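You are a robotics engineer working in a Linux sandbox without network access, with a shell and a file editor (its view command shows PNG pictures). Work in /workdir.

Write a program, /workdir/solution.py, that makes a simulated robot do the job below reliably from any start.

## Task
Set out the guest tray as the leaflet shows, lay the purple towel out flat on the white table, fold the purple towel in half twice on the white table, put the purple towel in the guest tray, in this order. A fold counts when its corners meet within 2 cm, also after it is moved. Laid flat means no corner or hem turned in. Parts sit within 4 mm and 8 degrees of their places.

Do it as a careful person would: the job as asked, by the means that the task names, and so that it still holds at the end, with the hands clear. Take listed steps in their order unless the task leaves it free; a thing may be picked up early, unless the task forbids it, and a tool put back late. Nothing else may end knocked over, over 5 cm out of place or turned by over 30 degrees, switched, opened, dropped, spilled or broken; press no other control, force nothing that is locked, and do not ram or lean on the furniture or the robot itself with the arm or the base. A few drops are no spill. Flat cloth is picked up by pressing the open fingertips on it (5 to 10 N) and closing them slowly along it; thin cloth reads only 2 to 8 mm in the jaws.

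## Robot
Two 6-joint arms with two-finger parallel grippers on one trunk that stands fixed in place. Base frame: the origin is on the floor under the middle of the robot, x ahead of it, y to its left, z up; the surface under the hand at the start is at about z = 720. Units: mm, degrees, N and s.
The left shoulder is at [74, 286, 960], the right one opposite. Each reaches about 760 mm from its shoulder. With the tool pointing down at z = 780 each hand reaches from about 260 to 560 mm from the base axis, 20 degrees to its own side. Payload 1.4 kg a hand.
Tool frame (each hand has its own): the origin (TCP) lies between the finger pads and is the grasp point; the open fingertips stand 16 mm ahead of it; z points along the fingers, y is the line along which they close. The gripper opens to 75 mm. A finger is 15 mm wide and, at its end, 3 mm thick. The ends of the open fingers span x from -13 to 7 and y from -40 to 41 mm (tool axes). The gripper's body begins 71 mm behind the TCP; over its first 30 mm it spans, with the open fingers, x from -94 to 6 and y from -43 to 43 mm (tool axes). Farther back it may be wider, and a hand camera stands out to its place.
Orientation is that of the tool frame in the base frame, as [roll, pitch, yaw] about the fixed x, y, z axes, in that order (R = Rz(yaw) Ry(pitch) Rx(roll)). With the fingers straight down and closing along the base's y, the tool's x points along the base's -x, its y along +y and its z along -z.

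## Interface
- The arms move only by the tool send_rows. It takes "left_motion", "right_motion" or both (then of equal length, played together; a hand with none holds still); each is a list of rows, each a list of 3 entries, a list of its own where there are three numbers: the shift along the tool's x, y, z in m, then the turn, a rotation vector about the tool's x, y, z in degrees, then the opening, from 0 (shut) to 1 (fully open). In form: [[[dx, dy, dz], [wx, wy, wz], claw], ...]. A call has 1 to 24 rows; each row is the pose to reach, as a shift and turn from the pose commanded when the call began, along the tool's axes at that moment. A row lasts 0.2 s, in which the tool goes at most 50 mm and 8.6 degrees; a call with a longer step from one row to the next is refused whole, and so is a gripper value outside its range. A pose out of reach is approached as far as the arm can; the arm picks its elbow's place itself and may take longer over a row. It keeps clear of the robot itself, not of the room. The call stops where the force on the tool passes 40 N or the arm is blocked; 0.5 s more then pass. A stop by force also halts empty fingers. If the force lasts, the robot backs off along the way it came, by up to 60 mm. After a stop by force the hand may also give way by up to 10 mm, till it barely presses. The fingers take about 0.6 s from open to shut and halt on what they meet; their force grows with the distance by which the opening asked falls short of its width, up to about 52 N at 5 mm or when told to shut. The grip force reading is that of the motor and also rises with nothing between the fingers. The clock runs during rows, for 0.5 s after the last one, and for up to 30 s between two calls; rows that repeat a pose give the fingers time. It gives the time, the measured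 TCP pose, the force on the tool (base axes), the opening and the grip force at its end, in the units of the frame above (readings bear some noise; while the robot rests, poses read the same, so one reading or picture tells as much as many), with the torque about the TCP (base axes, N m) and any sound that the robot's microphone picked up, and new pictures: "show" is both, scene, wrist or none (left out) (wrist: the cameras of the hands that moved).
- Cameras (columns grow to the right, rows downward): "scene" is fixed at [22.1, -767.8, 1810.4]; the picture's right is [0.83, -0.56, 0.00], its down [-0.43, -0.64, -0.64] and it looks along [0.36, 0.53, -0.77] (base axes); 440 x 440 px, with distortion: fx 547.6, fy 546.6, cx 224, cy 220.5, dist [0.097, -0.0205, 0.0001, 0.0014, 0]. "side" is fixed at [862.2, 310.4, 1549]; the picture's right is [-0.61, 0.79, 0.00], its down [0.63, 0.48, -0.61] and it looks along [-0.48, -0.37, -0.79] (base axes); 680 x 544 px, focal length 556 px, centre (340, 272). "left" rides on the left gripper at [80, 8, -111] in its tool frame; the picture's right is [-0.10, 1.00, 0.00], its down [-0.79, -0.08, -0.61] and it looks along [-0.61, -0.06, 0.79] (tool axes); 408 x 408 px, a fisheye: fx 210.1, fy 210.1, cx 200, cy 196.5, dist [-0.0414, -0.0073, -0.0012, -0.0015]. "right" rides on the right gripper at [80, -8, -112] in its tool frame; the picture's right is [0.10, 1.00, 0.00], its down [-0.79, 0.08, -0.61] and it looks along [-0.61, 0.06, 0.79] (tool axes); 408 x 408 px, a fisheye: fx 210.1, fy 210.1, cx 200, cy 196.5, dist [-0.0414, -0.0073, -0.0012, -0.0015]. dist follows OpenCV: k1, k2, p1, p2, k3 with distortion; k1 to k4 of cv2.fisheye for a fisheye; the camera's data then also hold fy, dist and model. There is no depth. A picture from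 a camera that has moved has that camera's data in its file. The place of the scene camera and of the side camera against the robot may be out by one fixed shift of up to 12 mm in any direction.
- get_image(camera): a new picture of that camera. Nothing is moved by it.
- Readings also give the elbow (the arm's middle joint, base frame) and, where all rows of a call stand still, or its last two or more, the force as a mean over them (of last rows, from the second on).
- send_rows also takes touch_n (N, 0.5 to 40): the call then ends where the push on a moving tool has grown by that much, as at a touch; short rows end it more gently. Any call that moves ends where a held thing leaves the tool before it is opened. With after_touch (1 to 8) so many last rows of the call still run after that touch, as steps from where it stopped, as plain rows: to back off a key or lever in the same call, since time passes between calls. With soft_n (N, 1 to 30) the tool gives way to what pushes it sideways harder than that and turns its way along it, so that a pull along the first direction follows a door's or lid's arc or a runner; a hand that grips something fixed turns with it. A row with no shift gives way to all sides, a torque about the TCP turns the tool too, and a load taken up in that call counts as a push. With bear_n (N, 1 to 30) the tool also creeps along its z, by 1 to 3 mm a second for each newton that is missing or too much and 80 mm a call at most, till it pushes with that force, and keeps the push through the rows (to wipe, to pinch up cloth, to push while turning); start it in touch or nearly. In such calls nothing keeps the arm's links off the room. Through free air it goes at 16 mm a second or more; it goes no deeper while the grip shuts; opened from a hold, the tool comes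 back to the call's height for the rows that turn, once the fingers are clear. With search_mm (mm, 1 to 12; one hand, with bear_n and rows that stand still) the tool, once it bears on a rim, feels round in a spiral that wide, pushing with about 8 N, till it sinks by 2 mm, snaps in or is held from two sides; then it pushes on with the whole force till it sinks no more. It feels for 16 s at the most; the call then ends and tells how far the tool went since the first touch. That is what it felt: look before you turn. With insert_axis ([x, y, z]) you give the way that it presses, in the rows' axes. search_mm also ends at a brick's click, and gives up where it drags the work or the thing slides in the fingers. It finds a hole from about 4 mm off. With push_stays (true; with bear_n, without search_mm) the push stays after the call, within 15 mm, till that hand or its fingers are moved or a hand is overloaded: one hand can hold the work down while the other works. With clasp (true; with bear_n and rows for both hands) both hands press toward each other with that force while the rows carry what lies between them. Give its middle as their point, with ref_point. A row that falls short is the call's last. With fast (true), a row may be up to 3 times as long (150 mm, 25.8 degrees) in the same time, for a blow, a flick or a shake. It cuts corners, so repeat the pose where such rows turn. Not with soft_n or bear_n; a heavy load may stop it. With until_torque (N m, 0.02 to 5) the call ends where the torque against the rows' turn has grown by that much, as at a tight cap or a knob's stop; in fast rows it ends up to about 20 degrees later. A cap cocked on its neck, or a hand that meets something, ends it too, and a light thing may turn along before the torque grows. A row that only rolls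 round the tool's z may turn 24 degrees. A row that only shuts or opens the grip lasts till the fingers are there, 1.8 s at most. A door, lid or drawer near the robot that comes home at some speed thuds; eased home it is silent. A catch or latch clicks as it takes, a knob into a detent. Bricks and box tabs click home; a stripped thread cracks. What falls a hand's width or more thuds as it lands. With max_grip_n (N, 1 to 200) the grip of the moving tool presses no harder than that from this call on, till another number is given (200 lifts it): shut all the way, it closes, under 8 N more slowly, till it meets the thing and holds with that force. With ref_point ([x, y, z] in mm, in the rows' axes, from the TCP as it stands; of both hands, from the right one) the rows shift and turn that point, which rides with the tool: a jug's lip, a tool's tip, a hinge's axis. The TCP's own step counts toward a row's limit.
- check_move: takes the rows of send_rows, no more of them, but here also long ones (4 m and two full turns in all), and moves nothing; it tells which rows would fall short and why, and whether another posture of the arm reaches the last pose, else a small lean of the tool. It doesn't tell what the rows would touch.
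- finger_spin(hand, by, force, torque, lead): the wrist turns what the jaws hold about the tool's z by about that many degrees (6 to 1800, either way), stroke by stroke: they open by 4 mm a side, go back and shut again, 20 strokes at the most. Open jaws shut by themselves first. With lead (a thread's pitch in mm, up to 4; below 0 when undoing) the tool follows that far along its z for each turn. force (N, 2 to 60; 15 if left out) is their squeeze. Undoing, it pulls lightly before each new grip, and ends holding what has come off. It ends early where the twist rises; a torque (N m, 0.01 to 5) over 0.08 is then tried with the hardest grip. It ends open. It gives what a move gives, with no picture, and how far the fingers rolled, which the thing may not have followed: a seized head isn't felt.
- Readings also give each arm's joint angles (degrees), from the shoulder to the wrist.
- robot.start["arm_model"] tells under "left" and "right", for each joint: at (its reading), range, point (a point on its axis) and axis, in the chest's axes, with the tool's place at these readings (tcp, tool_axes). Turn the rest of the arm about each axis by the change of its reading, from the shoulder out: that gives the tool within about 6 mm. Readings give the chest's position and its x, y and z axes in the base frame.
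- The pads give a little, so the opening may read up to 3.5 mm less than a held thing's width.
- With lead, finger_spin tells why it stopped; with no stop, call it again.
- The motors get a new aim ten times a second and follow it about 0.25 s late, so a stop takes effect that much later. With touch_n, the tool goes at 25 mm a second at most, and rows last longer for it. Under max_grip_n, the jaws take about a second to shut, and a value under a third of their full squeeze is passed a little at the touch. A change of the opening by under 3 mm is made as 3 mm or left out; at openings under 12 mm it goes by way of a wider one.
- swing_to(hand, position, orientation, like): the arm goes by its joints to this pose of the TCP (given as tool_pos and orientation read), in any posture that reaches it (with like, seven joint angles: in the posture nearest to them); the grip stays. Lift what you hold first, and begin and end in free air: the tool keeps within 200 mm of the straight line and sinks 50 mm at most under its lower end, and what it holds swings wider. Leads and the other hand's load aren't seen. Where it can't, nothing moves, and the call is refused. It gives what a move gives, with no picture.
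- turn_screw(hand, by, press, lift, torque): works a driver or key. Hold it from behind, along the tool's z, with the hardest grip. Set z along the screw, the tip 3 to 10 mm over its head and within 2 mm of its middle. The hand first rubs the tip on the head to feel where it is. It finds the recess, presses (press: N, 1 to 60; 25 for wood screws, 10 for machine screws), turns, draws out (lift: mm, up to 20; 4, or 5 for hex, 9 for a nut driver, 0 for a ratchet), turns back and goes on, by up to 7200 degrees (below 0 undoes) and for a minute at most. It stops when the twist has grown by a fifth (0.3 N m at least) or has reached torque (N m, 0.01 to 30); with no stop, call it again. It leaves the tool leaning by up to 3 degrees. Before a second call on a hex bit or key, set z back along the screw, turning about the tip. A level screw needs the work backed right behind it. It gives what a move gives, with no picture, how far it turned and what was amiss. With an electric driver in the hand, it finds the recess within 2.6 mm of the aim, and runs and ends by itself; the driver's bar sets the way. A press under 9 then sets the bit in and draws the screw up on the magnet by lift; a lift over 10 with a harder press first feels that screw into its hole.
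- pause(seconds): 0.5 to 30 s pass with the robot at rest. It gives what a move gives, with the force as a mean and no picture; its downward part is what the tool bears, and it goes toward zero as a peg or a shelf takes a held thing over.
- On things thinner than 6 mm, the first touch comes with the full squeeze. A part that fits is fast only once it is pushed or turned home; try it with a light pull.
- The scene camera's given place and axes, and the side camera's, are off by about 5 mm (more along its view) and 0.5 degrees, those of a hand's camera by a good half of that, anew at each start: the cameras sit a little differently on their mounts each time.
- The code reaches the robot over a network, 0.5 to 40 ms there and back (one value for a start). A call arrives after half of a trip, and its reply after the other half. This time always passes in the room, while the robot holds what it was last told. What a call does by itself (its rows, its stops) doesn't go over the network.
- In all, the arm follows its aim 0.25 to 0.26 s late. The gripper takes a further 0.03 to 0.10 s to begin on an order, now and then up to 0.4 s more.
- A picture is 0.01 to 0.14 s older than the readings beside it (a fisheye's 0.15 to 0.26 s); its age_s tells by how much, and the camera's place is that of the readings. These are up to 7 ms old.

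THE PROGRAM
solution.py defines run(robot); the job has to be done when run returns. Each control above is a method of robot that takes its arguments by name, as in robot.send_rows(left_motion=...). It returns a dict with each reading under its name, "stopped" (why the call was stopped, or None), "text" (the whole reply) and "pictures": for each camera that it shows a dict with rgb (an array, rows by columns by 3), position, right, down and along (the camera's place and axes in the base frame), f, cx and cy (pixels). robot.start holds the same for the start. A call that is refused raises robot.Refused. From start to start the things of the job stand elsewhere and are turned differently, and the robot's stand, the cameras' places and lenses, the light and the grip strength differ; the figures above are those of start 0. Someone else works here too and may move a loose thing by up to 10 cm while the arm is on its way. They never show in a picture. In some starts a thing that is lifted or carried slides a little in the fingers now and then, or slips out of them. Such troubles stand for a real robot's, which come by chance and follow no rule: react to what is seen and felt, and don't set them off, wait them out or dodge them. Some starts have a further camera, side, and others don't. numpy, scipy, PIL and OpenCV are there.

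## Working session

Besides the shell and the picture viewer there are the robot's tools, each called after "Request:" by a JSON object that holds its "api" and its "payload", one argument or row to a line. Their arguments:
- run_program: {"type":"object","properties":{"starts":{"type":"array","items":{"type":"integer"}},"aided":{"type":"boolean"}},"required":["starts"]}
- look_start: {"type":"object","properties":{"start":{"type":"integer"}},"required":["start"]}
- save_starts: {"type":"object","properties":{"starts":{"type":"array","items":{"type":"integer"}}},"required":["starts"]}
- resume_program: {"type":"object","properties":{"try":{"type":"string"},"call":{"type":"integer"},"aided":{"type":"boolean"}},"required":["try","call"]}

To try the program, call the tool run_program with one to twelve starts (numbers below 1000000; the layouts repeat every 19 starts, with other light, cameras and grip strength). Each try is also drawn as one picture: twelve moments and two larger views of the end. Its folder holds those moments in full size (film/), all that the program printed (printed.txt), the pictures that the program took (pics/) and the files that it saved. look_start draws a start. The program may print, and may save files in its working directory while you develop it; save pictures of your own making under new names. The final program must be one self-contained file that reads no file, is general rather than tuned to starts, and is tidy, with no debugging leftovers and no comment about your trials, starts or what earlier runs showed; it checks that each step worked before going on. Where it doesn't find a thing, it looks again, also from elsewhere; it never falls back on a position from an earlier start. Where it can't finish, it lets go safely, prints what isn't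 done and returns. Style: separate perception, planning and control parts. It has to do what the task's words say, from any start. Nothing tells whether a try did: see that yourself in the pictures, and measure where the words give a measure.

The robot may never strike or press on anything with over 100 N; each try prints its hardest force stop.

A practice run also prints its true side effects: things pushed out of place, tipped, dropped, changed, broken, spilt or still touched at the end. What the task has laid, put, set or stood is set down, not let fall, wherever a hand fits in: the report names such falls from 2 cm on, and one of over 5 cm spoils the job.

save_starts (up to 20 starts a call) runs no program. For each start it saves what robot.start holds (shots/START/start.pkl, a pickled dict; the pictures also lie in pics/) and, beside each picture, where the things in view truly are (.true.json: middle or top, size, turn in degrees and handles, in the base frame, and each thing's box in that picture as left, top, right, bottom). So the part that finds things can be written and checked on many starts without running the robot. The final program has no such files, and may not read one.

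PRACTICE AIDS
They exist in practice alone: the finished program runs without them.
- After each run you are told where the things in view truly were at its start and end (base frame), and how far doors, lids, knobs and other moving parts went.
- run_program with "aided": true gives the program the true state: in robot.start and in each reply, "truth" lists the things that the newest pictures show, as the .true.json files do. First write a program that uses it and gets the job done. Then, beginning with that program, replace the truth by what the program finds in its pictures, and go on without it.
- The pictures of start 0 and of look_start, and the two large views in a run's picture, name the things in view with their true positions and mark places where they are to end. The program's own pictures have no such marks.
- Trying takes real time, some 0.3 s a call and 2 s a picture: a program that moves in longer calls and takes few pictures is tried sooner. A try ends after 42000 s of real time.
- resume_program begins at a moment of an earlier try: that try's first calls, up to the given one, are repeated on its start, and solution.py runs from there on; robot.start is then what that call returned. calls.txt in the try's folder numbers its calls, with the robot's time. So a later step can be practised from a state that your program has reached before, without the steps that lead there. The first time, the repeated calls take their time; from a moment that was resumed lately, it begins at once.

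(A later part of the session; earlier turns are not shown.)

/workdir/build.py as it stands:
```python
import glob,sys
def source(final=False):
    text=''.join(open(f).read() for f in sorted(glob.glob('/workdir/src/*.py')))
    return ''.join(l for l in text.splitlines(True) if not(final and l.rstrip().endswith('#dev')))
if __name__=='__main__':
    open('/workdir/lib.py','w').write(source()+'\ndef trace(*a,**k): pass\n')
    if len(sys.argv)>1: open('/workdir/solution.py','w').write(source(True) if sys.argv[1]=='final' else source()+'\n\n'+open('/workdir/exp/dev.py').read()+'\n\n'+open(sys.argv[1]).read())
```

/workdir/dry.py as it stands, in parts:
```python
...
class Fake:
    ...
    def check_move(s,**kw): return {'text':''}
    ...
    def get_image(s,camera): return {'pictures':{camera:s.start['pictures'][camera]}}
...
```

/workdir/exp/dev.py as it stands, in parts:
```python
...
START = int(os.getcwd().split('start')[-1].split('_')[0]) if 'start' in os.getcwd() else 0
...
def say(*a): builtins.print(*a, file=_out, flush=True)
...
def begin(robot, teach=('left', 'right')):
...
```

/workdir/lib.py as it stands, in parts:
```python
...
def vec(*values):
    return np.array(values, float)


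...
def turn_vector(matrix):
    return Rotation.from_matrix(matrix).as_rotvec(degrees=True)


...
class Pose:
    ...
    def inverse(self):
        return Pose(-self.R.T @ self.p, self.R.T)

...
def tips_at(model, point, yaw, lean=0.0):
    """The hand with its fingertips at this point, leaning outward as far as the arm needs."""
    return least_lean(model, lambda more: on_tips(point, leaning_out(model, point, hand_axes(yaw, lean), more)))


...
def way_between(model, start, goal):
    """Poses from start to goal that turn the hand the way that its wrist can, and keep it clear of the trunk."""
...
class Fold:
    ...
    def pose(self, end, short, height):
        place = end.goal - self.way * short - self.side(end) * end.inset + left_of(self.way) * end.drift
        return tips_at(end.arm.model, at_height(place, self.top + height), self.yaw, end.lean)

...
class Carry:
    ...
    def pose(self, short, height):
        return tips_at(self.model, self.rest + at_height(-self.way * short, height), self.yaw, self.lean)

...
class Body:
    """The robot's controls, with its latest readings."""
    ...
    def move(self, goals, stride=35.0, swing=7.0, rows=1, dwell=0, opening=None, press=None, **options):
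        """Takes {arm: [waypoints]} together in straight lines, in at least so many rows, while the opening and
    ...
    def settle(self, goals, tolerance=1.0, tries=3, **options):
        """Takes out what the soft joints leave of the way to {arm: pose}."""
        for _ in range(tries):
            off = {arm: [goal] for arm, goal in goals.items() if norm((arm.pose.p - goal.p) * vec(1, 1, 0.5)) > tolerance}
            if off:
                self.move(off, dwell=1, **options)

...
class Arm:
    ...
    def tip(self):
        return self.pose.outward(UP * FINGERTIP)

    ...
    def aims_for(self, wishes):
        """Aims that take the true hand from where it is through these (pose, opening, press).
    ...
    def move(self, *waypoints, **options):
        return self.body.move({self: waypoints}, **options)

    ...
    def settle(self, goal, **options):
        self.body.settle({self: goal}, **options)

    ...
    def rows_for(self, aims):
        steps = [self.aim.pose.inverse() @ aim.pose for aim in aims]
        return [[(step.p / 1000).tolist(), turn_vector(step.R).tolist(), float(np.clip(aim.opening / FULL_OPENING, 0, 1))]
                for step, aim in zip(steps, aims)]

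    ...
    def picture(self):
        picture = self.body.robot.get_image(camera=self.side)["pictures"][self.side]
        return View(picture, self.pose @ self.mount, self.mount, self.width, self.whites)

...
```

```bash
cd /workdir && cat src/f_towel.py; cat t45.py t92.py t90.py
```

```text
# =============================================================================
# Perception: the towel
# =============================================================================

CLOTH_RIM = 2.5
HEM_BAND = 7.5


def left_of(way):
    return vec(-way[1], way[0])


class Line:
    """A line on the table through `point`; `normal` points off the cloth."""

    def __init__(self, point, normal):
        self.point, self.normal = np.array(point[:2], float), unit(normal)

    def beyond(self, point):
        return float((point[:2] - self.point) @ self.normal)

    def moved(self, distance):
        return Line(self.point + self.normal * distance, self.normal)

    def foot(self, point):
        return point[:2] - self.normal * self.beyond(point)

    def meet(self, other):
        return np.linalg.solve([self.normal, other.normal], [self.normal @ self.point, other.normal @ other.point])


class ClothSight:
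    """What a few pictures show of the purple cloth, asked for by places in the world."""

    def __init__(self, *views):
        self.views = views
        self.layers = []
        for view in views:
            purple = np.clip(view.saturation / 0.3 - 0.5, 0, 1) * view.coloured(268, 27, 0.0, 25)
            self.layers.append(np.dstack([purple, view.unknown()]).astype(np.float32))

    def purple(self, places, z):
        """From 0 to 1 at each place, as the nearest camera that sees it has it; nan where none does."""
        points = np.concatenate([places, np.full(places.shape[:-1] + (1,), z)], axis=-1)
        result, nearest = np.full(places.shape[:-1], np.nan), np.full(places.shape[:-1], np.inf)
        for view, layers in zip(self.views, self.layers):
            values = sample(layers, view.project(points))
            distance = np.linalg.norm(points - view.camera.p, axis=-1)
            better = (values[..., 1] < 0.1) & (distance < nearest)
            result[better], nearest[better] = values[..., 0][better], distance[better]
        return result

    def border(self, middle, normal, length, z, reach=20.0, outermost=False):
        """The line near `middle` where the purple ends toward `normal`; None if it isn't seen."""
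        along, offsets = np.arange(-length / 2, length / 2 + 1, 3.0), np.arange(-reach - 10, reach + 4, 0.5)
        side = left_of(normal)
        profiles = self.purple(middle + along[:, None, None] * side + offsets[None, :, None] * normal, z)
        found = []
        for place, profile in zip(along, profiles):
            ends = [k for k in np.flatnonzero((profile[:-1] > 0.5) & (profile[1:] <= 0.5))
                    if 20 <= k < len(offsets) - 6 and (profile[k - 20:k] > 0.5).all() and (profile[k + 1:k + 6] <= 0.5).all()]
            if ends:
                found.append((place, offsets[ends].max() if outermost else min(offsets[ends], key=abs)))
        if len(found) < 5:
            return None
        places, shifts = np.array(found).T
        weights = (np.abs(shifts - np.median(shifts)) < 4 + 0.1 * length) * 1.0
        design = np.c_[np.ones(len(places)), places]
        for scale in (6.0, 3.0, 2.0, 2.0):
            shift, slope = np.linalg.solve(design.T @ (design * weights[:, None]) + np.diag([1e-6, 150.0]),
                                           design.T @ (weights * shifts))
            weights = 1 / (1 + ((shifts - shift - slope * places) / scale) ** 2) ** 2
        if weights.sum() < 3.5:
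            return None
        return Line(middle + normal * (shift + 0.25), normal - slope * side)

    def edge(self, middle, normal, length, z, reach=20.0, hem=False):
        """An outer edge of the cloth. At a hem a white band lies beyond the purple."""
        line = self.border(middle, normal, length, z, reach, outermost=not hem)
        return line and line.moved(HEM_BAND if hem else -CLOTH_RIM)

    def stripe(self, middle, normal, length, z, reach=28.0):
        near = self.border(middle - normal * STRIPE_WIDTH / 2, normal, length, z, reach)
        far = near and self.border(near.point + near.normal * STRIPE_WIDTH, -near.normal, length, z, 7.0)
        return far and Line((near.point + far.point) / 2, near.normal - far.normal)

    def corner(self, guess, way, side, z, reach, hems):
        """The edges that face `way` and `side` and meet near the guess; None unless both are seen."""
        lines = [Line(guess, way), Line(guess, side)]
        for search in (reach, 8.0):
            for k in (1, 0):
                own, other = lines[k], lines[1 - k]
                middle = own.foot(own.meet(other) - other.normal * 45)
                lines[k] = self.edge(middle, own.normal, 66.0, z, search, hems[k])
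                if lines[k] is None:
                    return None
        return lines


class Outline:
    """The towel as it lies: its corners far right, far left, near left and near right, and the area it covers.

    `hems` tells whether the stripes run along its far edge, and whether along its right one.
    """

    def __init__(self, corners, area, hems):
        self.corners, self.area, self.hems = np.array(corners), area, hems
        self.far_right, self.far_left, self.near_left, self.near_right = self.corners
        self.middle = self.corners.mean(axis=0)
        self.ahead = unit(self.far_right + self.far_left - self.near_left - self.near_right)
        self.left = left_of(self.ahead)
        self.half = vec(self.ahead @ (self.far_right + self.far_left - 2 * self.middle),
                        self.left @ (self.far_left + self.near_left - 2 * self.middle)) / 2
        self.lengths = vec(norm(self.far_right - self.near_right), norm(self.far_left - self.near_left))
        self.widths = vec(norm(self.near_left - self.near_right), norm(self.far_left - self.far_right))


def find_towel(sight, z, near_corner, far_corner):
    """The outline of the largest piece of purple cloth between these bounds; None unless it is seen well."""
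    cell = 2.0
    places = np.stack(np.meshgrid(*[np.arange(low, high, cell) for low, high in zip(near_corner, far_corner)],
                                  indexing="ij"), axis=-1)
    purple = sight.purple(places, z)
    cloth = cv2.morphologyEx((purple > 0.5).astype(np.uint8), cv2.MORPH_OPEN, np.ones((3, 3)))
    cloth = ndimage.binary_fill_holes(cv2.morphologyEx(cloth, cv2.MORPH_CLOSE, np.ones((11, 11)), borderValue=0))
    labels, count = ndimage.label(cloth)
    if count == 0:
        return None
    cloth = labels == 1 + np.argmax(np.bincount(labels.ravel())[1:])
    around = ndimage.binary_dilation(cloth, iterations=3) & ~cloth
    if cloth.sum() * cell ** 2 < 12000 or np.isnan(purple[around]).mean() > 0.25:
        return None
    slopes = np.array(np.gradient(cv2.GaussianBlur(np.nan_to_num(purple, nan=1.0), (0, 0), 1.5)))
    across_stripes = np.sum((slopes[0] + 1j * slopes[1])[ndimage.binary_erosion(cloth, iterations=6)] ** 2)
    grain = np.angle(across_stripes, deg=True) / 2
    ahead, hems = direction(wrap(grain, 90.0)), (abs(grain) < 45, abs(grain) >= 45)
    points, corners = places[cloth], []
    for end, flank in ((1, -1), (1, 1), (-1, 1), (-1, -1)):
        way, side = ahead * end, left_of(ahead) * flank
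        rough = points[np.argmax(points @ (way + side))]
        lines = sight.corner(rough, way, side, z, 14.0, hems)
        fine = rough if lines is None else lines[0].meet(lines[1])
        corners.append(fine if norm(fine - rough) < 14 else rough)
    return Outline(corners, cloth.sum() * cell ** 2, hems)
import sys,re,glob,numpy as np
def f(D): return str(np.round(D).astype(int).tolist()).replace(' ','').replace('],[','|').replace('[[','[').replace(']]',']')
rows=[];show=sys.argv[2].split(',') if len(sys.argv)>2 else ['FOLD2','AGAIN','END']
for fn in glob.glob(f'runs/{sys.argv[1]}_start*/out.txt'):
    o=[];M=False;W=[]
    for l in open(fn):
        if l.startswith('variant'): o+=[l[8:].split('yb')[0].replace(' ',''),fn.split('start')[1][:-8].rjust(2)];M=l.startswith('variant (1,')
        if 'CRASH' in l: o.append(l[-70:].strip())
        if ' pinched ' in l: W.append('/'.join(re.findall(r'\] (\S+) \|',l)))
        m=re.search(r'TOWEL (\w+) (\[\[.*?\]\])',l)
        if not m: continue
        C=np.array(eval(m[2]),float);top=re.search(r'top (\d+)',l)[1]
        if m[1]=='FOLD1':
            v=(C[1]-C[0])[:2];v/=np.linalg.norm(v);A=np.array([[v[1],-v[0],0],[v[0],v[1],0],[0,0,1]]).T
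            o.append('w'+','.join(W)+' 1:'+f(np.array([C[2]-C[1],C[3]-C[0]])@A));W=[]
        elif m[1] in show:
            order=[0,3,2,1] if M else [1,2,3,0];D=C[order]-C[order[0]]
            D=np.c_[-D[:,0],-D[:,1],D[:,2]] if m[1]=='END' else np.c_[D[:,1]*(1 if M else -1),D[:,0],D[:,2]]
            H=np.linalg.norm(D[:,None,:2]-D[None,:,:2],axis=2)
            o.append(('w'+','.join(W)+' ')*bool(W)+m[1][0]+f(D[1:])+f'={H.max():.0f}');W=[]
    rows.append(' '.join(o))
print('(u hemward, v outward, z) bottom to top');print(*sorted(rows),sep='\n')
import sys,re,glob,numpy as np
R=[]
for fn in sorted(sum([glob.glob(f'runs/{r}_start*/out.txt') for r in sys.argv[1].split(',')],[])):
    T=open(fn).read();o=[','.join(re.search(r'variant \(-1, (.*?)\) yb',T)[1].split(', ')[:2]),fn.split('start')[1][:-8].rjust(3)]
    for m in re.finditer(r' (held|over|down) (\[.*?\]) (\S+) .*TRUE (\[\[.*?\]\])',T):
        C=np.array(eval(m[4]),float)[[1,2,3,0]]-eval(m[2]);tag=m[1]
        v=C[:,0] if tag=='held' else -C[:,1];r=np.linalg.norm(C,axis=1)
        o.append(f'{tag[0]} w{m[3]} v{v[0]:.0f}'+''.join(f'{x-v[0]:+.0f}' for x in v[1:])+f' r{r[0]:.0f}'+''.join(f'{x-r[0]:+.0f}' for x in r[1:]))
    R.append(' '.join(x.ljust(38 if len(x)>12 else 6) for x in o))
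print(*sorted(R),sep='\n')
import sys,glob,cv2,numpy as np
run=sys.argv[1];rows=[]
for s in sys.argv[2].split(','):
    f=sorted(glob.glob(f'runs/{run}_start{s}/pics/*_left.png'))[-int(sys.argv[3]) if len(sys.argv)>3 else -5:]
    rows.append(np.hstack([cv2.resize(cv2.imread(x),(340,340),interpolation=cv2.INTER_AREA) for x in f]))
cv2.imwrite('tmp/m.png',np.vstack(rows))
```

```bash
cd /workdir && cat > exp/e32.py <<'E'
def experiment(robot):
    body=Body(robot);L,R=body.left,body.right;out=[]
    x,y,z={0:(290,110,735),1:(280,-110,750),2:(500,-110,930),3:(290,210,735)}[START]
    for lr,ll in ((30,30),(35,35),(20,40),(25,35),(20,35),(15,40),(25,25),(20,30),(10,40),(25,40)):
        rows={L:[],R:[]};spans=[320,200]+list(range(140,35,-5))
        for sp in spans:
            for a,s,l in((L,1,ll),(R,-1,lr)):
                P=tips_at(a.model,vec(x,y+s*sp/2,z+(100 if sp>300 else 0)),-90*s,l)
                d=a.aim.pose.inverse()@P;rows[a].append([(d.p/1000).tolist(),turn_vector(d.R).tolist(),0.8])
        r=robot.check_move(left_motion=rows[L],right_motion=rows[R])
        say(lr,ll,{k:str(v)[:330] for k,v in r.items() if k!='text' and k!='pictures' and v})
E
python build.py exp/e32.py
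```

```text
(no output)
```

Request:
{"api": "run_program", "payload": {
  "starts": [0,1,2,3]
}}

```text
start 0: the program ran to its end; ended at 1 s after 10 calls; force stops 0; side effects: none; picture: runs/037_start0/film.png
truly, at the start (base frame, mm): small shampoo bottle middle [465.0, -385.0, 770.0], turned -83.0 degrees; small conditioner bottle middle [530.0, -315.0, 770.0], turned -84.0 degrees; small body wash bottle middle [530.0, -385.0, 770.0], turned -97.0 degrees; small lotion bottle middle [465.0, -315.0, 770.0], turned -97.0 degrees; china soap dish middle [375.0, -323.0, 736.0], turned -88.0 degrees; guest soap middle [290.0, -395.0, 739.0], turned -92.0 degrees; cotton pad jar middle [387.0, -403.0, 756.0], turned -90.0 degrees; wooden jar lid middle [278.0, -320.0, 737.0], turned -88.0 degrees; purple towel middle [584.0, 277.0, 733.0], its own corners [[713.0, 147.0, 727.0], [669.0, 414.0, 723.0], [427.0, 391.0, 725.0], [495.0, 143.0, 723.0]], 53% lying open; white table top [615.0, -260.0, 720.0], turned -90.0 degrees; guest tray top [405.0, -55.0, 734.0], turned -90.0 degrees; green work board middle [395.0, -190.0, 724.0], turned -90.0 degrees; bamboo guest tray middle [405.0, -112.0, 741.0], turned -90.0 degrees; guest tray leaflet middle [755.0, -262.0, 853.0], turned -97.0 degrees
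truly, at the end (base frame, mm): small shampoo bottle middle [465.0, -385.0, 770.0], turned -83.0 degrees; small conditioner bottle middle [530.0, -315.0, 770.0], turned -84.0 degrees; small body wash bottle middle [530.0, -385.0, 770.0], turned -97.0 degrees; small lotion bottle middle [465.0, -315.0, 770.0], turned -97.0 degrees; china soap dish middle [375.0, -323.0, 736.0], turned -88.0 degrees; guest soap middle [290.0, -395.0, 739.0], turned -92.0 degrees; cotton pad jar middle [387.0, -403.0, 756.0], turned -90.0 degrees; wooden jar lid middle [278.0, -320.0, 737.0], turned -88.0 degrees; purple towel middle [584.0, 277.0, 733.0], its own corners [[713.0, 147.0, 727.0], [669.0, 414.0, 723.0], [427.0, 391.0, 725.0], [495.0, 143.0, 723.0]], 53% lying open; white table top [615.0, -260.0, 720.0], turned -90.0 degrees; guest tray top [405.0, -55.0, 734.0], turned -90.0 degrees; green work board middle [395.0, -190.0, 724.0], turned -90.0 degrees; bamboo guest tray middle [405.0, -112.0, 741.0], turned -90.0 degrees; guest tray leaflet middle [755.0, -262.0, 853.0], turned -97.0 degrees

start 1: the program ran to its end; ended at 1 s after 10 calls; force stops 0; side effects: none; picture: runs/037_start1/film.png
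truly, at the start (base frame, mm): small shampoo bottle middle [420.0, -409.0, 770.0], turned 45.0 degrees; small conditioner bottle middle [495.0, -301.0, 770.0], turned 177.0 degrees; small body wash bottle middle [480.0, -385.0, 770.0], turned -97.0 degrees; small lotion bottle middle [396.0, -299.0, 770.0], turned -4.0 degrees; china soap dish middle [325.0, -323.0, 736.0], turned -88.0 degrees; guest soap middle [240.0, -395.0, 739.0], turned -92.0 degrees; cotton pad jar middle [337.0, -403.0, 756.0], turned -90.0 degrees; wooden jar lid middle [228.0, -320.0, 737.0], turned -88.0 degrees; purple towel middle [547.0, 276.0, 733.0], its own corners [[581.0, 96.0, 727.0], [695.0, 342.0, 723.0], [482.0, 459.0, 725.0], [399.0, 215.0, 723.0]], 54% lying open; white table top [565.0, -260.0, 720.0], turned -90.0 degrees; guest tray top [355.0, -55.0, 734.0], turned -90.0 degrees; bamboo guest tray middle [355.0, -112.0, 741.0], turned -90.0 degrees; green work board middle [345.0, -190.0, 724.0], turned -90.0 degrees; guest tray leaflet middle [648.0, -135.0, 853.0], turned -89.0 degrees
truly, at the end (base frame, mm): small shampoo bottle middle [420.0, -409.0, 770.0], turned 45.0 degrees; small conditioner bottle middle [495.0, -301.0, 770.0], turned 177.0 degrees; small body wash bottle middle [480.0, -385.0, 770.0], turned -97.0 degrees; small lotion bottle middle [396.0, -299.0, 770.0], turned -4.0 degrees; china soap dish middle [325.0, -323.0, 736.0], turned -88.0 degrees; guest soap middle [240.0, -395.0, 739.0], turned -92.0 degrees; cotton pad jar middle [337.0, -403.0, 756.0], turned -90.0 degrees; wooden jar lid middle [228.0, -320.0, 737.0], turned -88.0 degrees; purple towel middle [547.0, 276.0, 733.0], its own corners [[581.0, 96.0, 727.0], [695.0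, 342.0, 723.0], [482.0, 459.0, 725.0], [399.0, 215.0, 723.0]], 54% lying open; white table top [565.0, -260.0, 720.0], turned -90.0 degrees; guest tray top [355.0, -55.0, 734.0], turned -90.0 degrees; bamboo guest tray middle [355.0, -112.0, 741.0], turned -90.0 degrees; green work board middle [345.0, -190.0, 724.0], turned -90.0 degrees; guest tray leaflet middle [648.0, -135.0, 853.0], turned -89.0 degrees

start 2: the program ran to its end; ended at 5 s after 10 calls; force stops 0; side effects: none; picture: runs/037_start2/film.png
truly, at the start (base frame, mm): small shampoo bottle middle [415.0, -435.0, 770.0], turned -83.0 degrees; small conditioner bottle middle [488.0, -356.0, 770.0], turned -94.0 degrees; small body wash bottle middle [480.0, -435.0, 770.0], turned -97.0 degrees; small lotion bottle middle [415.0, -365.0, 770.0], turned -97.0 degrees; china soap dish middle [325.0, -373.0, 736.0], turned -88.0 degrees; guest soap middle [240.0, -445.0, 739.0], turned -92.0 degrees; cotton pad jar middle [354.0, -460.0, 756.0], turned -68.0 degrees; wooden jar lid middle [228.0, -370.0, 737.0], turned -88.0 degrees; purple towel middle [569.0, 234.0, 733.0], its own corners [[618.0, 57.0, 727.0], [711.0, 312.0, 723.0], [489.0, 411.0, 725.0], [426.0, 160.0, 723.0]], 54% lying open; white table top [565.0, -310.0, 720.0], turned -90.0 degrees; guest tray top [355.0, -105.0, 734.0], turned -90.0 degrees; bamboo guest tray middle [355.0, -162.0, 741.0], turned -90.0 degrees; green work board middle [345.0, -240.0, 724.0], turned -90.0 degrees
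truly, at the end (base frame, mm): small shampoo bottle middle [415.0, -435.0, 770.0], turned -83.0 degrees; small conditioner bottle middle [488.0, -356.0, 770.0], turned -94.0 degrees; small body wash bottle middle [480.0, -435.0, 770.0], turned -97.0 degrees; small lotion bottle middle [415.0, -365.0, 770.0], turned -97.0 degrees; china soap dish middle [325.0, -373.0, 736.0], turned -88.0 degrees; guest soap middle [240.0, -445.0, 739.0], turned -92.0 degrees; cotton pad jar middle [354.0, -460.0, 756.0], turned -68.0 degrees; wooden jar lid middle [228.0, -370.0, 737.0], turned -88.0 degrees; purple towel middle [569.0, 234.0, 733.0], its own corners [[618.0, 57.0, 727.0], [711.0, 312.0, 723.0], [489.0, 411.0, 725.0], [426.0, 160.0, 723.0]], 54% lying open; white table top [565.0, -310.0, 720.0], turned -90.0 degrees; guest tray top [355.0, -105.0, 734.0], turned -90.0 degrees; bamboo guest tray middle [355.0, -162.0, 741.0], turned -90.0 degrees; green work board middle [345.0, -240.0, 724.0], turned -90.0 degrees

start 3: the program ran to its end; ended at 1 s after 10 calls; force stops 0; side effects: none; picture: runs/037_start3/film.png
truly, at the start (base frame, mm): small shampoo bottle middle [415.0, -535.0, 770.0], turned -83.0 degrees; small conditioner bottle middle [472.0, -473.0, 770.0], turned -117.0 degrees; small body wash bottle middle [494.0, -548.0, 770.0], turned 58.0 degrees; small lotion bottle middle [415.0, -465.0, 770.0], turned -97.0 degrees; china soap dish middle [325.0, -473.0, 736.0], turned -88.0 degrees; guest soap middle [240.0, -545.0, 739.0], turned -92.0 degrees; cotton pad jar middle [308.0, -548.0, 756.0], turned 90.0 degrees; wooden jar lid middle [228.0, -470.0, 737.0], turned -88.0 degrees; purple towel middle [564.0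, 101.0, 733.0], its own corners [[630.0, -70.0, 727.0], [698.0, 193.0, 723.0], [467.0, 269.0, 725.0], [429.0, 14.0, 723.0]], 54% lying open; white table top [565.0, -410.0, 720.0], turned -90.0 degrees; guest tray top [355.0, -205.0, 734.0], turned -90.0 degrees; bamboo guest tray middle [355.0, -262.0, 741.0], turned -90.0 degrees; green work board middle [345.0, -340.0, 724.0], turned -90.0 degrees
truly, at the end (base frame, mm): small shampoo bottle middle [415.0, -535.0, 770.0], turned -83.0 degrees; small conditioner bottle middle [472.0, -473.0, 770.0], turned -117.0 degrees; small body wash bottle middle [494.0, -548.0, 770.0], turned 58.0 degrees; small lotion bottle middle [415.0, -465.0, 770.0], turned -97.0 degrees; china soap dish middle [325.0, -473.0, 736.0], turned -88.0 degrees; guest soap middle [240.0, -545.0, 739.0], turned -92.0 degrees; cotton pad jar middle [308.0, -548.0, 756.0], turned 90.0 degrees; wooden jar lid middle [228.0, -470.0, 737.0], turned -88.0 degrees; purple towel middle [564.0, 101.0, 733.0], its own corners [[630.0, -70.0, 727.0], [698.0, 193.0, 723.0], [467.0, 269.0, 725.0], [429.0, 14.0, 723.0]], 54% lying open; white table top [565.0, -410.0, 720.0], turned -90.0 degrees; guest tray top [355.0, -205.0, 734.0], turned -90.0 degrees; bamboo guest tray middle [355.0, -262.0, 741.0], turned -90.0 degrees; green work board middle [345.0, -340.0, 724.0], turned -90.0 degrees
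```

```bash
cd /workdir && for s in 0 1 2 3; do echo == $s; cut -c1-420 runs/037_start$s/out.txt | grep -v '^   #' | sed -e 's/would fall short//g' -e 's/ hand//g' | cut -c1-300; done | head -50
```

```text
== 0
30 30 {}
35 35 {}
20 40 {}
25 35 {}
20 35 {}
15 40 {}
25 25 {}
20 30 {}
10 40 {}
25 40 {}
== 1
30 30 {}
35 35 {}
20 40 {}
25 35 {}
20 35 {}
15 40 {}
25 25 {}
20 30 {}
10 40 {}
25 40 {}
== 2
30 30 {}
35 35 {}
20 40 {}
25 35 {}
20 35 {}
15 40 {}
25 25 {}
20 30 {}
10 40 {}
25 40 {}
== 3
30 30 {'left ': 'row 1 (row 1: joint 6 at its end (1 is at the shoulder); short by 8.0 mm and 2.0 degrees; another posture of the arm reaches the last pose)'}
35 35 {'left ': 'row 1, 2 (row 1: joint 6 at its end (1 is at the shoulder); short by 17.0 mm and 4.0 degrees; another posture of the arm reaches the last pose)'}
20 40 {'left ': 'row 1, 2 (row 1: joint 6 at its end (1 is at the shoulder); short by 26.0 mm and 6.0 degrees; another posture of the arm reaches the last pose)'}
25 35 {'left ': 'row 1, 2 (row 1: joint 6 at its end (1 is at the shoulder); short by 17.0 mm and 4.0 degrees; another posture of the arm reaches the last pose)'}
20 35 {'left ': 'row 1, 2 (row 1: joint 6 at its end (1 is at the shoulder); short by 17.0 mm and 4.0 degrees; another posture of the arm reaches the last pose)'}
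15 40 {'left ': 'row 1, 2 (row 1: joint 6 at its end (1 is at the shoulder); short by 26.0 mm and 6.0 degrees; another posture of the arm reaches the last pose)'}
25 25 {}
20 30 {'left ': 'row 1 (row 1: joint 6 at its end (1 is at the shoulder); short by 8.0 mm and 2.0 degrees; another posture of the arm reaches the last pose)'}
10 40 {'left ': 'row 1, 2 (row 1: joint 6 at its end (1 is at the shoulder); short by 26.0 mm and 6.0 degrees; another posture of the arm reaches the last pose)'}
25 40 {'left ': 'row 1, 2 (row 1: joint 6 at its end (1 is at the shoulder); short by 26.0 mm and 6.0 degrees; another posture of the arm reaches the last pose)'}
```

```bash
cd /workdir && cat > exp/e32.py <<'E'
import re
def experiment(robot):
    rec,body,scene,L,R=begin(robot)
    x,y,z=(290,60,830) if START%2==0 else (290,-100,860)
    def P(a,sp,l,dz=0): s=1 if a is L else -1;return tips_at(a.model,vec(x,y+s*sp/2,z+dz),-90*s,l)
    L.move(P(L,420,20,40));R.move(*way_between(R.model,R.pose,P(R,420,20,40)))
    for lr,ll in ((30,30),(20,35),(25,35),(20,40),(25,40),(35,35))[START//2%2::2]:
        body.move({L:[P(L,200,ll)],R:[P(R,200,lr)]},opening=40,dwell=2)
        R.move(P(R,80,lr),dwell=2);R.settle(P(R,80,lr))
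        spans=list(range(160,30,-5));aims=L.aims_for([(P(L,2*sp-80,ll),40,0) for sp in spans[:24]])
        t=rec.check_move(left_motion=L.rows_for(aims)).get('left hand would fall short','');m=re.search(r'row (\d+)',t)
        say(lr,ll,'check first short span',m and spans[int(m[1])-1],t[-150:])
        o=[]
        for sp in range(130,40,-10):
            e=body.move({L:[P(L,sp,ll)],R:[P(R,sp,lr)]},dwell=2);o.append(f'{sp}:{L.tip[1]-R.tip[1]:.0f} f{L.force[1]:.0f},{R.force[1]:.0f}')
            if e or L.tip[1]-R.tip[1]>sp+12: o.append(str(e)[:80]);break
        say('   ',*o);L.picture();rec.get_image(camera='scene')
E
python build.py exp/e32.py && python dry.py 0 1 2 3 | tail -20
```

```text
    130:127 f1,-1 120:117 f1,-1 110:112 f1,-1 100:99 f1,-1 90:91 f1,-1 80:79 f1,-1 70:72 f1,-1 60:59 f1,-1 50:50 f1,-1
25 40 check first short span None 
    130:127 f1,-1 120:117 f1,-1 110:112 f1,-1 100:99 f1,-1 90:91 f1,-1 80:79 f1,-1 70:71 f1,-1 60:59 f1,-1 50:50 f1,-1
===== 2
#8 t=23 w=0 taught
20 35 check first short span None 
    130:131 f0,-1 120:120 f0,-1 110:107 f0,-1 100:104 f0,-1 90:87 f0,-1 80:83 f0,-1 70:67 f0,-1 60:62 f0,-1 50:48 f0,-1
20 40 check first short span None 
    130:128 f0,-1 120:119 f0,-1 110:108 f0,-1 100:103 f0,-1 90:89 f0,-1 80:82 f0,-1 70:69 f0,-1 60:61 f0,-1 50:49 f0,-1
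35 35 check first short span None 
    130:128 f0,-1 120:118 f0,-1 110:108 f0,-1 100:102 f0,-1 90:89 f0,-1 80:81 f0,-1 70:70 f0,-1 60:60 f0,-1 50:50 f0,-1
===== 3
   LIMIT 12 right [-53.  -2.  98.  80.  90. -53.] [ 182. -519. 1014.]
#8 t=23 w=0 taught
20 35 check first short span None 
    130:128 f1,0 120:117 f1,0 110:111 f1,0 100:100 f1,0 90:90 f1,0 80:81 f1,0 70:70 f1,0 60:61 f1,0 50:49 f1,0
20 40 check first short span None 
    130:127 f1,0 120:117 f1,0 110:112 f1,0 100:100 f1,0 90:90 f1,0 80:80 f1,0 70:69 f1,0 60:61 f1,0 50:49 f1,0
35 35 check first short span None 
    130:126 f1,0 120:120 f1,0 110:109 f1,0 100:103 f1,0 90:88 f1,0 80:82 f1,0 70:68 f1,0 60:62 f1,0 50:49 f1,0
```

Request:
{"api": "run_program", "payload": {
  "starts": [0,1,2,3],
  "aided": true
}}

```text
start 0: the program ran to its end; ended at 66 s after 58 calls; force stops 0; side effects: none; picture: runs/038_start0/film.png
truly, at the start (base frame, mm): small shampoo bottle middle [465.0, -385.0, 770.0], turned -83.0 degrees; small conditioner bottle middle [530.0, -315.0, 770.0], turned -84.0 degrees; small body wash bottle middle [530.0, -385.0, 770.0], turned -97.0 degrees; small lotion bottle middle [465.0, -315.0, 770.0], turned -97.0 degrees; china soap dish middle [375.0, -323.0, 736.0], turned -88.0 degrees; guest soap middle [290.0, -395.0, 739.0], turned -92.0 degrees; cotton pad jar middle [387.0, -403.0, 756.0], turned -90.0 degrees; wooden jar lid middle [278.0, -320.0, 737.0], turned -88.0 degrees; purple towel middle [584.0, 277.0, 733.0], its own corners [[713.0, 147.0, 727.0], [669.0, 414.0, 723.0], [427.0, 391.0, 725.0], [495.0, 143.0, 723.0]], 53% lying open; white table top [615.0, -260.0, 720.0], turned -90.0 degrees; guest tray top [405.0, -55.0, 734.0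], turned -90.0 degrees; green work board middle [395.0, -190.0, 724.0], turned -90.0 degrees; bamboo guest tray middle [405.0, -112.0, 741.0], turned -90.0 degrees; guest tray leaflet middle [755.0, -262.0, 853.0], turned -97.0 degrees
truly, at the end (base frame, mm): small shampoo bottle middle [465.0, -385.0, 770.0], turned -83.0 degrees; small conditioner bottle middle [530.0, -315.0, 770.0], turned -84.0 degrees; small body wash bottle middle [530.0, -385.0, 770.0], turned -97.0 degrees; small lotion bottle middle [465.0, -315.0, 770.0], turned -97.0 degrees; china soap dish middle [375.0, -323.0, 736.0], turned -88.0 degrees; guest soap middle [290.0, -395.0, 739.0], turned -92.0 degrees; cotton pad jar middle [387.0, -403.0, 756.0], turned -90.0 degrees; wooden jar lid middle [278.0, -320.0, 737.0], turned -88.0 degrees; purple towel middle [584.0, 277.0, 733.0], its own corners [[713.0, 147.0, 727.0], [669.0, 414.0, 723.0], [427.0, 391.0, 725.0], [495.0, 143.0, 723.0]], 53% lying open; white table top [615.0, -260.0, 720.0], turned -90.0 degrees; guest tray top [405.0, -55.0, 734.0], turned -90.0 degrees; bamboo guest tray middle [405.0, -112.0, 741.0], turned -90.0 degrees; green work board middle [395.0, -190.0, 724.0], turned -90.0 degrees

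start 1: the program ran to its end; ended at 69 s after 60 calls; force stops 0; side effects: none; picture: runs/038_start1/film.png
truly, at the start (base frame, mm): small shampoo bottle middle [420.0, -409.0, 770.0], turned 45.0 degrees; small conditioner bottle middle [495.0, -301.0, 770.0], turned 177.0 degrees; small body wash bottle middle [480.0, -385.0, 770.0], turned -97.0 degrees; small lotion bottle middle [396.0, -299.0, 770.0], turned -4.0 degrees; china soap dish middle [325.0, -323.0, 736.0], turned -88.0 degrees; guest soap middle [240.0, -395.0, 739.0], turned -92.0 degrees; cotton pad jar middle [337.0, -403.0, 756.0], turned -90.0 degrees; wooden jar lid middle [228.0, -320.0, 737.0], turned -88.0 degrees; purple towel middle [547.0, 276.0, 733.0], its own corners [[581.0, 96.0, 727.0], [695.0, 342.0, 723.0], [482.0, 459.0, 725.0], [399.0, 215.0, 723.0]], 54% lying open; white table top [565.0, -260.0, 720.0], turned -90.0 degrees; guest tray top [355.0, -55.0, 734.0], turned -90.0 degrees; bamboo guest tray middle [355.0, -112.0, 741.0], turned -90.0 degrees; green work board middle [345.0, -190.0, 724.0], turned -90.0 degrees; guest tray leaflet middle [648.0, -135.0, 853.0], turned -89.0 degrees
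truly, at the end (base frame, mm): small shampoo bottle middle [420.0, -409.0, 770.0], turned 45.0 degrees; small conditioner bottle middle [495.0, -301.0, 770.0], turned 177.0 degrees; small body wash bottle middle [480.0, -385.0, 770.0], turned -97.0 degrees; small lotion bottle middle [396.0, -299.0, 770.0], turned -4.0 degrees; china soap dish middle [325.0, -323.0, 736.0], turned -88.0 degrees; guest soap middle [240.0, -395.0, 739.0], turned -92.0 degrees; cotton pad jar middle [337.0, -403.0, 756.0], turned -90.0 degrees; wooden jar lid middle [228.0, -320.0, 737.0], turned -88.0 degrees; purple towel middle [547.0, 276.0, 733.0], its own corners [[581.0, 96.0, 727.0], [695.0, 342.0, 723.0], [482.0, 459.0, 725.0], [399.0, 215.0, 723.0]], 54% lying open; white table top [565.0, -260.0, 720.0], turned -90.0 degrees; guest tray top [355.0, -55.0, 734.0], turned -90.0 degrees; bamboo guest tray middle [355.0, -112.0, 741.0], turned -90.0 degrees; green work board middle [345.0, -190.0, 724.0], turned -90.0 degrees; guest tray leaflet middle [648.0, -135.0, 853.0], turned -89.0 degrees

start 2: the program ran to its end; ended at 69 s after 59 calls; force stops 0; side effects: none; picture: runs/038_start2/film.png
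truly, at the start (base frame, mm): small shampoo bottle middle [415.0, -435.0, 770.0], turned -83.0 degrees; small conditioner bottle middle [488.0, -356.0, 770.0], turned -94.0 degrees; small body wash bottle middle [480.0, -435.0, 770.0], turned -97.0 degrees; small lotion bottle middle [415.0, -365.0, 770.0], turned -97.0 degrees; china soap dish middle [325.0, -373.0, 736.0], turned -88.0 degrees; guest soap middle [240.0, -445.0, 739.0], turned -92.0 degrees; cotton pad jar middle [354.0, -460.0, 756.0], turned -68.0 degrees; wooden jar lid middle [228.0, -370.0, 737.0], turned -88.0 degrees; purple towel middle [569.0, 234.0, 733.0], its own corners [[618.0, 57.0, 727.0], [711.0, 312.0, 723.0], [489.0, 411.0, 725.0], [426.0, 160.0, 723.0]], 54% lying open; white table top [565.0, -310.0, 720.0], turned -90.0 degrees; guest tray top [355.0, -105.0, 734.0], turned -90.0 degrees; bamboo guest tray middle [355.0, -162.0, 741.0], turned -90.0 degrees; green work board middle [345.0, -240.0, 724.0], turned -90.0 degrees
truly, at the end (base frame, mm): small shampoo bottle middle [415.0, -435.0, 770.0], turned -83.0 degrees; small conditioner bottle middle [488.0, -356.0, 770.0], turned -94.0 degrees; small body wash bottle middle [480.0, -435.0, 770.0], turned -97.0 degrees; small lotion bottle middle [415.0, -365.0, 770.0], turned -97.0 degrees; china soap dish middle [325.0, -373.0, 736.0], turned -88.0 degrees; guest soap middle [240.0, -445.0, 739.0], turned -92.0 degrees; cotton pad jar middle [354.0, -460.0, 756.0], turned -68.0 degrees; wooden jar lid middle [228.0, -370.0, 737.0], turned -88.0 degrees; purple towel middle [569.0, 234.0, 733.0], its own corners [[618.0, 57.0, 727.0], [711.0, 312.0, 723.0], [489.0, 411.0, 725.0], [426.0, 160.0, 723.0]], 54%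 lying open; white table top [565.0, -310.0, 720.0], turned -90.0 degrees; guest tray top [355.0, -105.0, 734.0], turned -90.0 degrees; bamboo guest tray middle [355.0, -162.0, 741.0], turned -90.0 degrees; green work board middle [345.0, -240.0, 724.0], turned -90.0 degrees

start 3: the program ran to its end; ended at 66 s after 59 calls; force stops 0; side effects: none; picture: runs/038_start3/film.png
truly, at the start (base frame, mm): small shampoo bottle middle [415.0, -535.0, 770.0], turned -83.0 degrees; small conditioner bottle middle [472.0, -473.0, 770.0], turned -117.0 degrees; small body wash bottle middle [494.0, -548.0, 770.0], turned 58.0 degrees; small lotion bottle middle [415.0, -465.0, 770.0], turned -97.0 degrees; china soap dish middle [325.0, -473.0, 736.0], turned -88.0 degrees; guest soap middle [240.0, -545.0, 739.0], turned -92.0 degrees; cotton pad jar middle [308.0, -548.0, 756.0], turned 90.0 degrees; wooden jar lid middle [228.0, -470.0, 737.0], turned -88.0 degrees; purple towel middle [564.0, 101.0, 733.0], its own corners [[630.0, -70.0, 727.0], [698.0, 193.0, 723.0], [467.0, 269.0, 725.0], [429.0, 14.0, 723.0]], 54% lying open; white table top [565.0, -410.0, 720.0], turned -90.0 degrees; guest tray top [355.0, -205.0, 734.0], turned -90.0 degrees; bamboo guest tray middle [355.0, -262.0, 741.0], turned -90.0 degrees; green work board middle [345.0, -340.0, 724.0], turned -90.0 degrees
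truly, at the end (base frame, mm): small shampoo bottle middle [415.0, -535.0, 770.0], turned -83.0 degrees; small conditioner bottle middle [472.0, -473.0, 770.0], turned -117.0 degrees; small body wash bottle middle [494.0, -548.0, 770.0], turned 58.0 degrees; small lotion bottle middle [415.0, -465.0, 770.0], turned -97.0 degrees; china soap dish middle [325.0, -473.0, 736.0], turned -88.0 degrees; guest soap middle [240.0, -545.0, 739.0], turned -92.0 degrees; cotton pad jar middle [308.0, -548.0, 756.0], turned 90.0 degrees; wooden jar lid middle [228.0, -470.0, 737.0], turned -88.0 degrees; purple towel middle [564.0, 101.0, 733.0], its own corners [[630.0, -70.0, 727.0], [698.0, 193.0, 723.0], [467.0, 269.0, 725.0], [429.0, 14.0, 723.0]], 54% lying open; white table top [565.0, -410.0, 720.0], turned -90.0 degrees; guest tray top [355.0, -205.0, 734.0], turned -90.0 degrees; bamboo guest tray middle [355.0, -262.0, 741.0], turned -90.0 degrees; green work board middle [345.0, -340.0, 724.0], turned -90.0 degrees
```

```bash
cd /workdir && for s in 0 1 2 3; do echo == $s; cut -c1-260 runs/038_start$s/out.txt ; done | head -70
```

```text
== 0
#16 t=23 w=72 taught
   #22 t=32.7  ['left hand would fall short:row 24 (row 24: the arm would meet the other arm; short by 7.0 mm and ']
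30 30 check first short span 45 0 mm and 0.0 degrees; no clear posture reaches the last pose from here; it does with the tool turned by [0.0, 13.0, -7.0] degrees about the base axes)
    130:129 f0,1 120:121 f0,-1 110:111 f0,-0 100:98 f1,-1 90:91 f2,-1 80:89 f4,-4 70:93 f6,-6 None
   #35 t=44.6  ['left hand would fall short:row 24 (row 24: the arm would meet the other arm; short by 7.0 mm and ']
25 35 check first short span 45 0 mm and 0.0 degrees; no clear posture reaches the last pose from here; it does with the tool turned by [0.0, 13.0, -8.0] degrees about the base axes)
    130:131 f1,1 120:118 f1,-1 110:111 f1,-0 100:102 f1,-1 90:88 f1,-1 80:86 f1,-3 70:90 f6,-6 None
25 40 check first short span None 
    130:128 f1,1 120:124 f0,0 110:112 f1,-0 100:98 f1,-0 90:87 f-0,-1 80:81 f1,-1 70:73 f2,-2 60:75 f6,-6 None
== 1
#16 t=25 w=73 taught
   #17 t=28.1  ['left hand out of reach, approached as far as the arm can:row 13 (row 13: the arm would meet the other arm; short by 19.0 mm and']
30 30 check first short span None 
    130:130 f1,1 120:120 f1,-1 110:112 f1,-0 100:99 f2,0 90:94 f3,-3 80:95 f5,-5 None
25 35 check first short span None 
    130:129 f1,1 120:122 f2,0 110:111 f1,-1 100:100 f1,-1 90:92 f2,-0 80:92 f5,-4 None
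25 40 check first short span None 
    130:129 f2,1 120:122 f2,0 110:112 f0,-1 100:100 f2,0 90:88 f1,-1 80:80 f2,-1 70:81 f4,-4 60:85 f9,-9 None
== 2
#16 t=25 w=72 taught
   #23 t=34.8  ['left hand would fall short:row 21, 22, 23, 24 (row 21: the arm would meet the other arm; short by']
20 35 check first short span 60  mm and 0.0 degrees; no clear posture reaches the last pose from here; it does with the tool turned by [-11.0, -8.0, 6.0] degrees about the base axes)
    130:132 f1,-0 120:120 f1,-1 110:110 f1,-1 100:99 f-0,-0 90:97 f2,-3 80:99 f4,-5 None
   #36 t=47.0  ['left hand would fall short:row 24 (row 24: the arm would meet the other arm; short by 4.0 mm and ']
20 40 check first short span 45  mm and 0.0 degrees; no clear posture reaches the last pose from here; it does with the tool turned by [0.0, 11.0, -10.0] degrees about the base axes)
    130:131 f1,2 120:122 f0,-1 110:108 f1,-1 100:100 f-0,-2 90:92 f-0,-1 80:86 f2,-4 70:88 f6,-6 None
35 35 check first short span None 
    130:132 f0,2 120:122 f1,0 110:112 f1,-2 100:98 f1,-1 90:90 f0,-1 80:78 f1,-1 70:75 f3,-3 60:74 f6,-6 None
== 3
#14 t=21 w=65 taught
   #22 t=32.5  ['left hand would fall short:row 22, 23, 24 (row 22: the arm would meet the other arm; short by 4.0']
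20 35 check first short span 55 0 mm and 0.0 degrees; no clear posture reaches the last pose from here; it does with the tool turned by [0.0, -12.0, 9.0] degrees about the base axes)
    130:130 f1,2 120:121 f1,-0 110:112 f1,-0 100:98 f1,-0 90:95 f3,-2 80:97 f6,-5 None
20 40 check first short span None 
    130:130 f2,1 120:121 f1,-1 110:108 f1,-1 100:102 f1,-1 90:88 f1,-1 80:83 f2,-2 70:85 f5,-5 None
35 35 check first short span None 
    130:133 f1,0 120:122 f1,1 110:109 f1,0 100:100 f0,-1 90:89 f1,0 80:80 f1,-0 70:72 f2,-2 60:77 f6,-5 None
```

```bash
cd /workdir; ls runs/038_start0/film runs/038_start0/pics | head -40; python - <<'E'
import cv2,glob,numpy as np
ims=[]
for s in (0,1,2,3):
    f=sorted(glob.glob(f'/workdir/runs/038_start{s}/pics/*_scene.png'))[-1];im=cv2.imread(f);ims.append(cv2.resize(im,(int(im.shape[1]*500/im.shape[0]),500)))
cv2.imwrite('/workdir/tmp/m.png',np.hstack(ims))
E
```

```text
runs/038_start0/film:
00_0s.png
01_6s.png
02_21s.png
03_27s.png
04_32s.png
05_38s.png
06_47s.png
07_53s.png
08_53s.png
09_59s.png
10_65s.png
11_66s.png

runs/038_start0/pics:
000_left.json
000_left.png
000_right.json
000_right.png
000_scene.json
000_scene.png
000_side.json
000_side.png
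001_left.json
001_left.png
003_left.json
003_left.png
006_left.json
006_left.png
008_left.json
008_left.png
012_right.json
012_right.png
014_right.json
014_right.png
017_right.json
017_right.png
019_right.json
019_right.png
036_left.json
```

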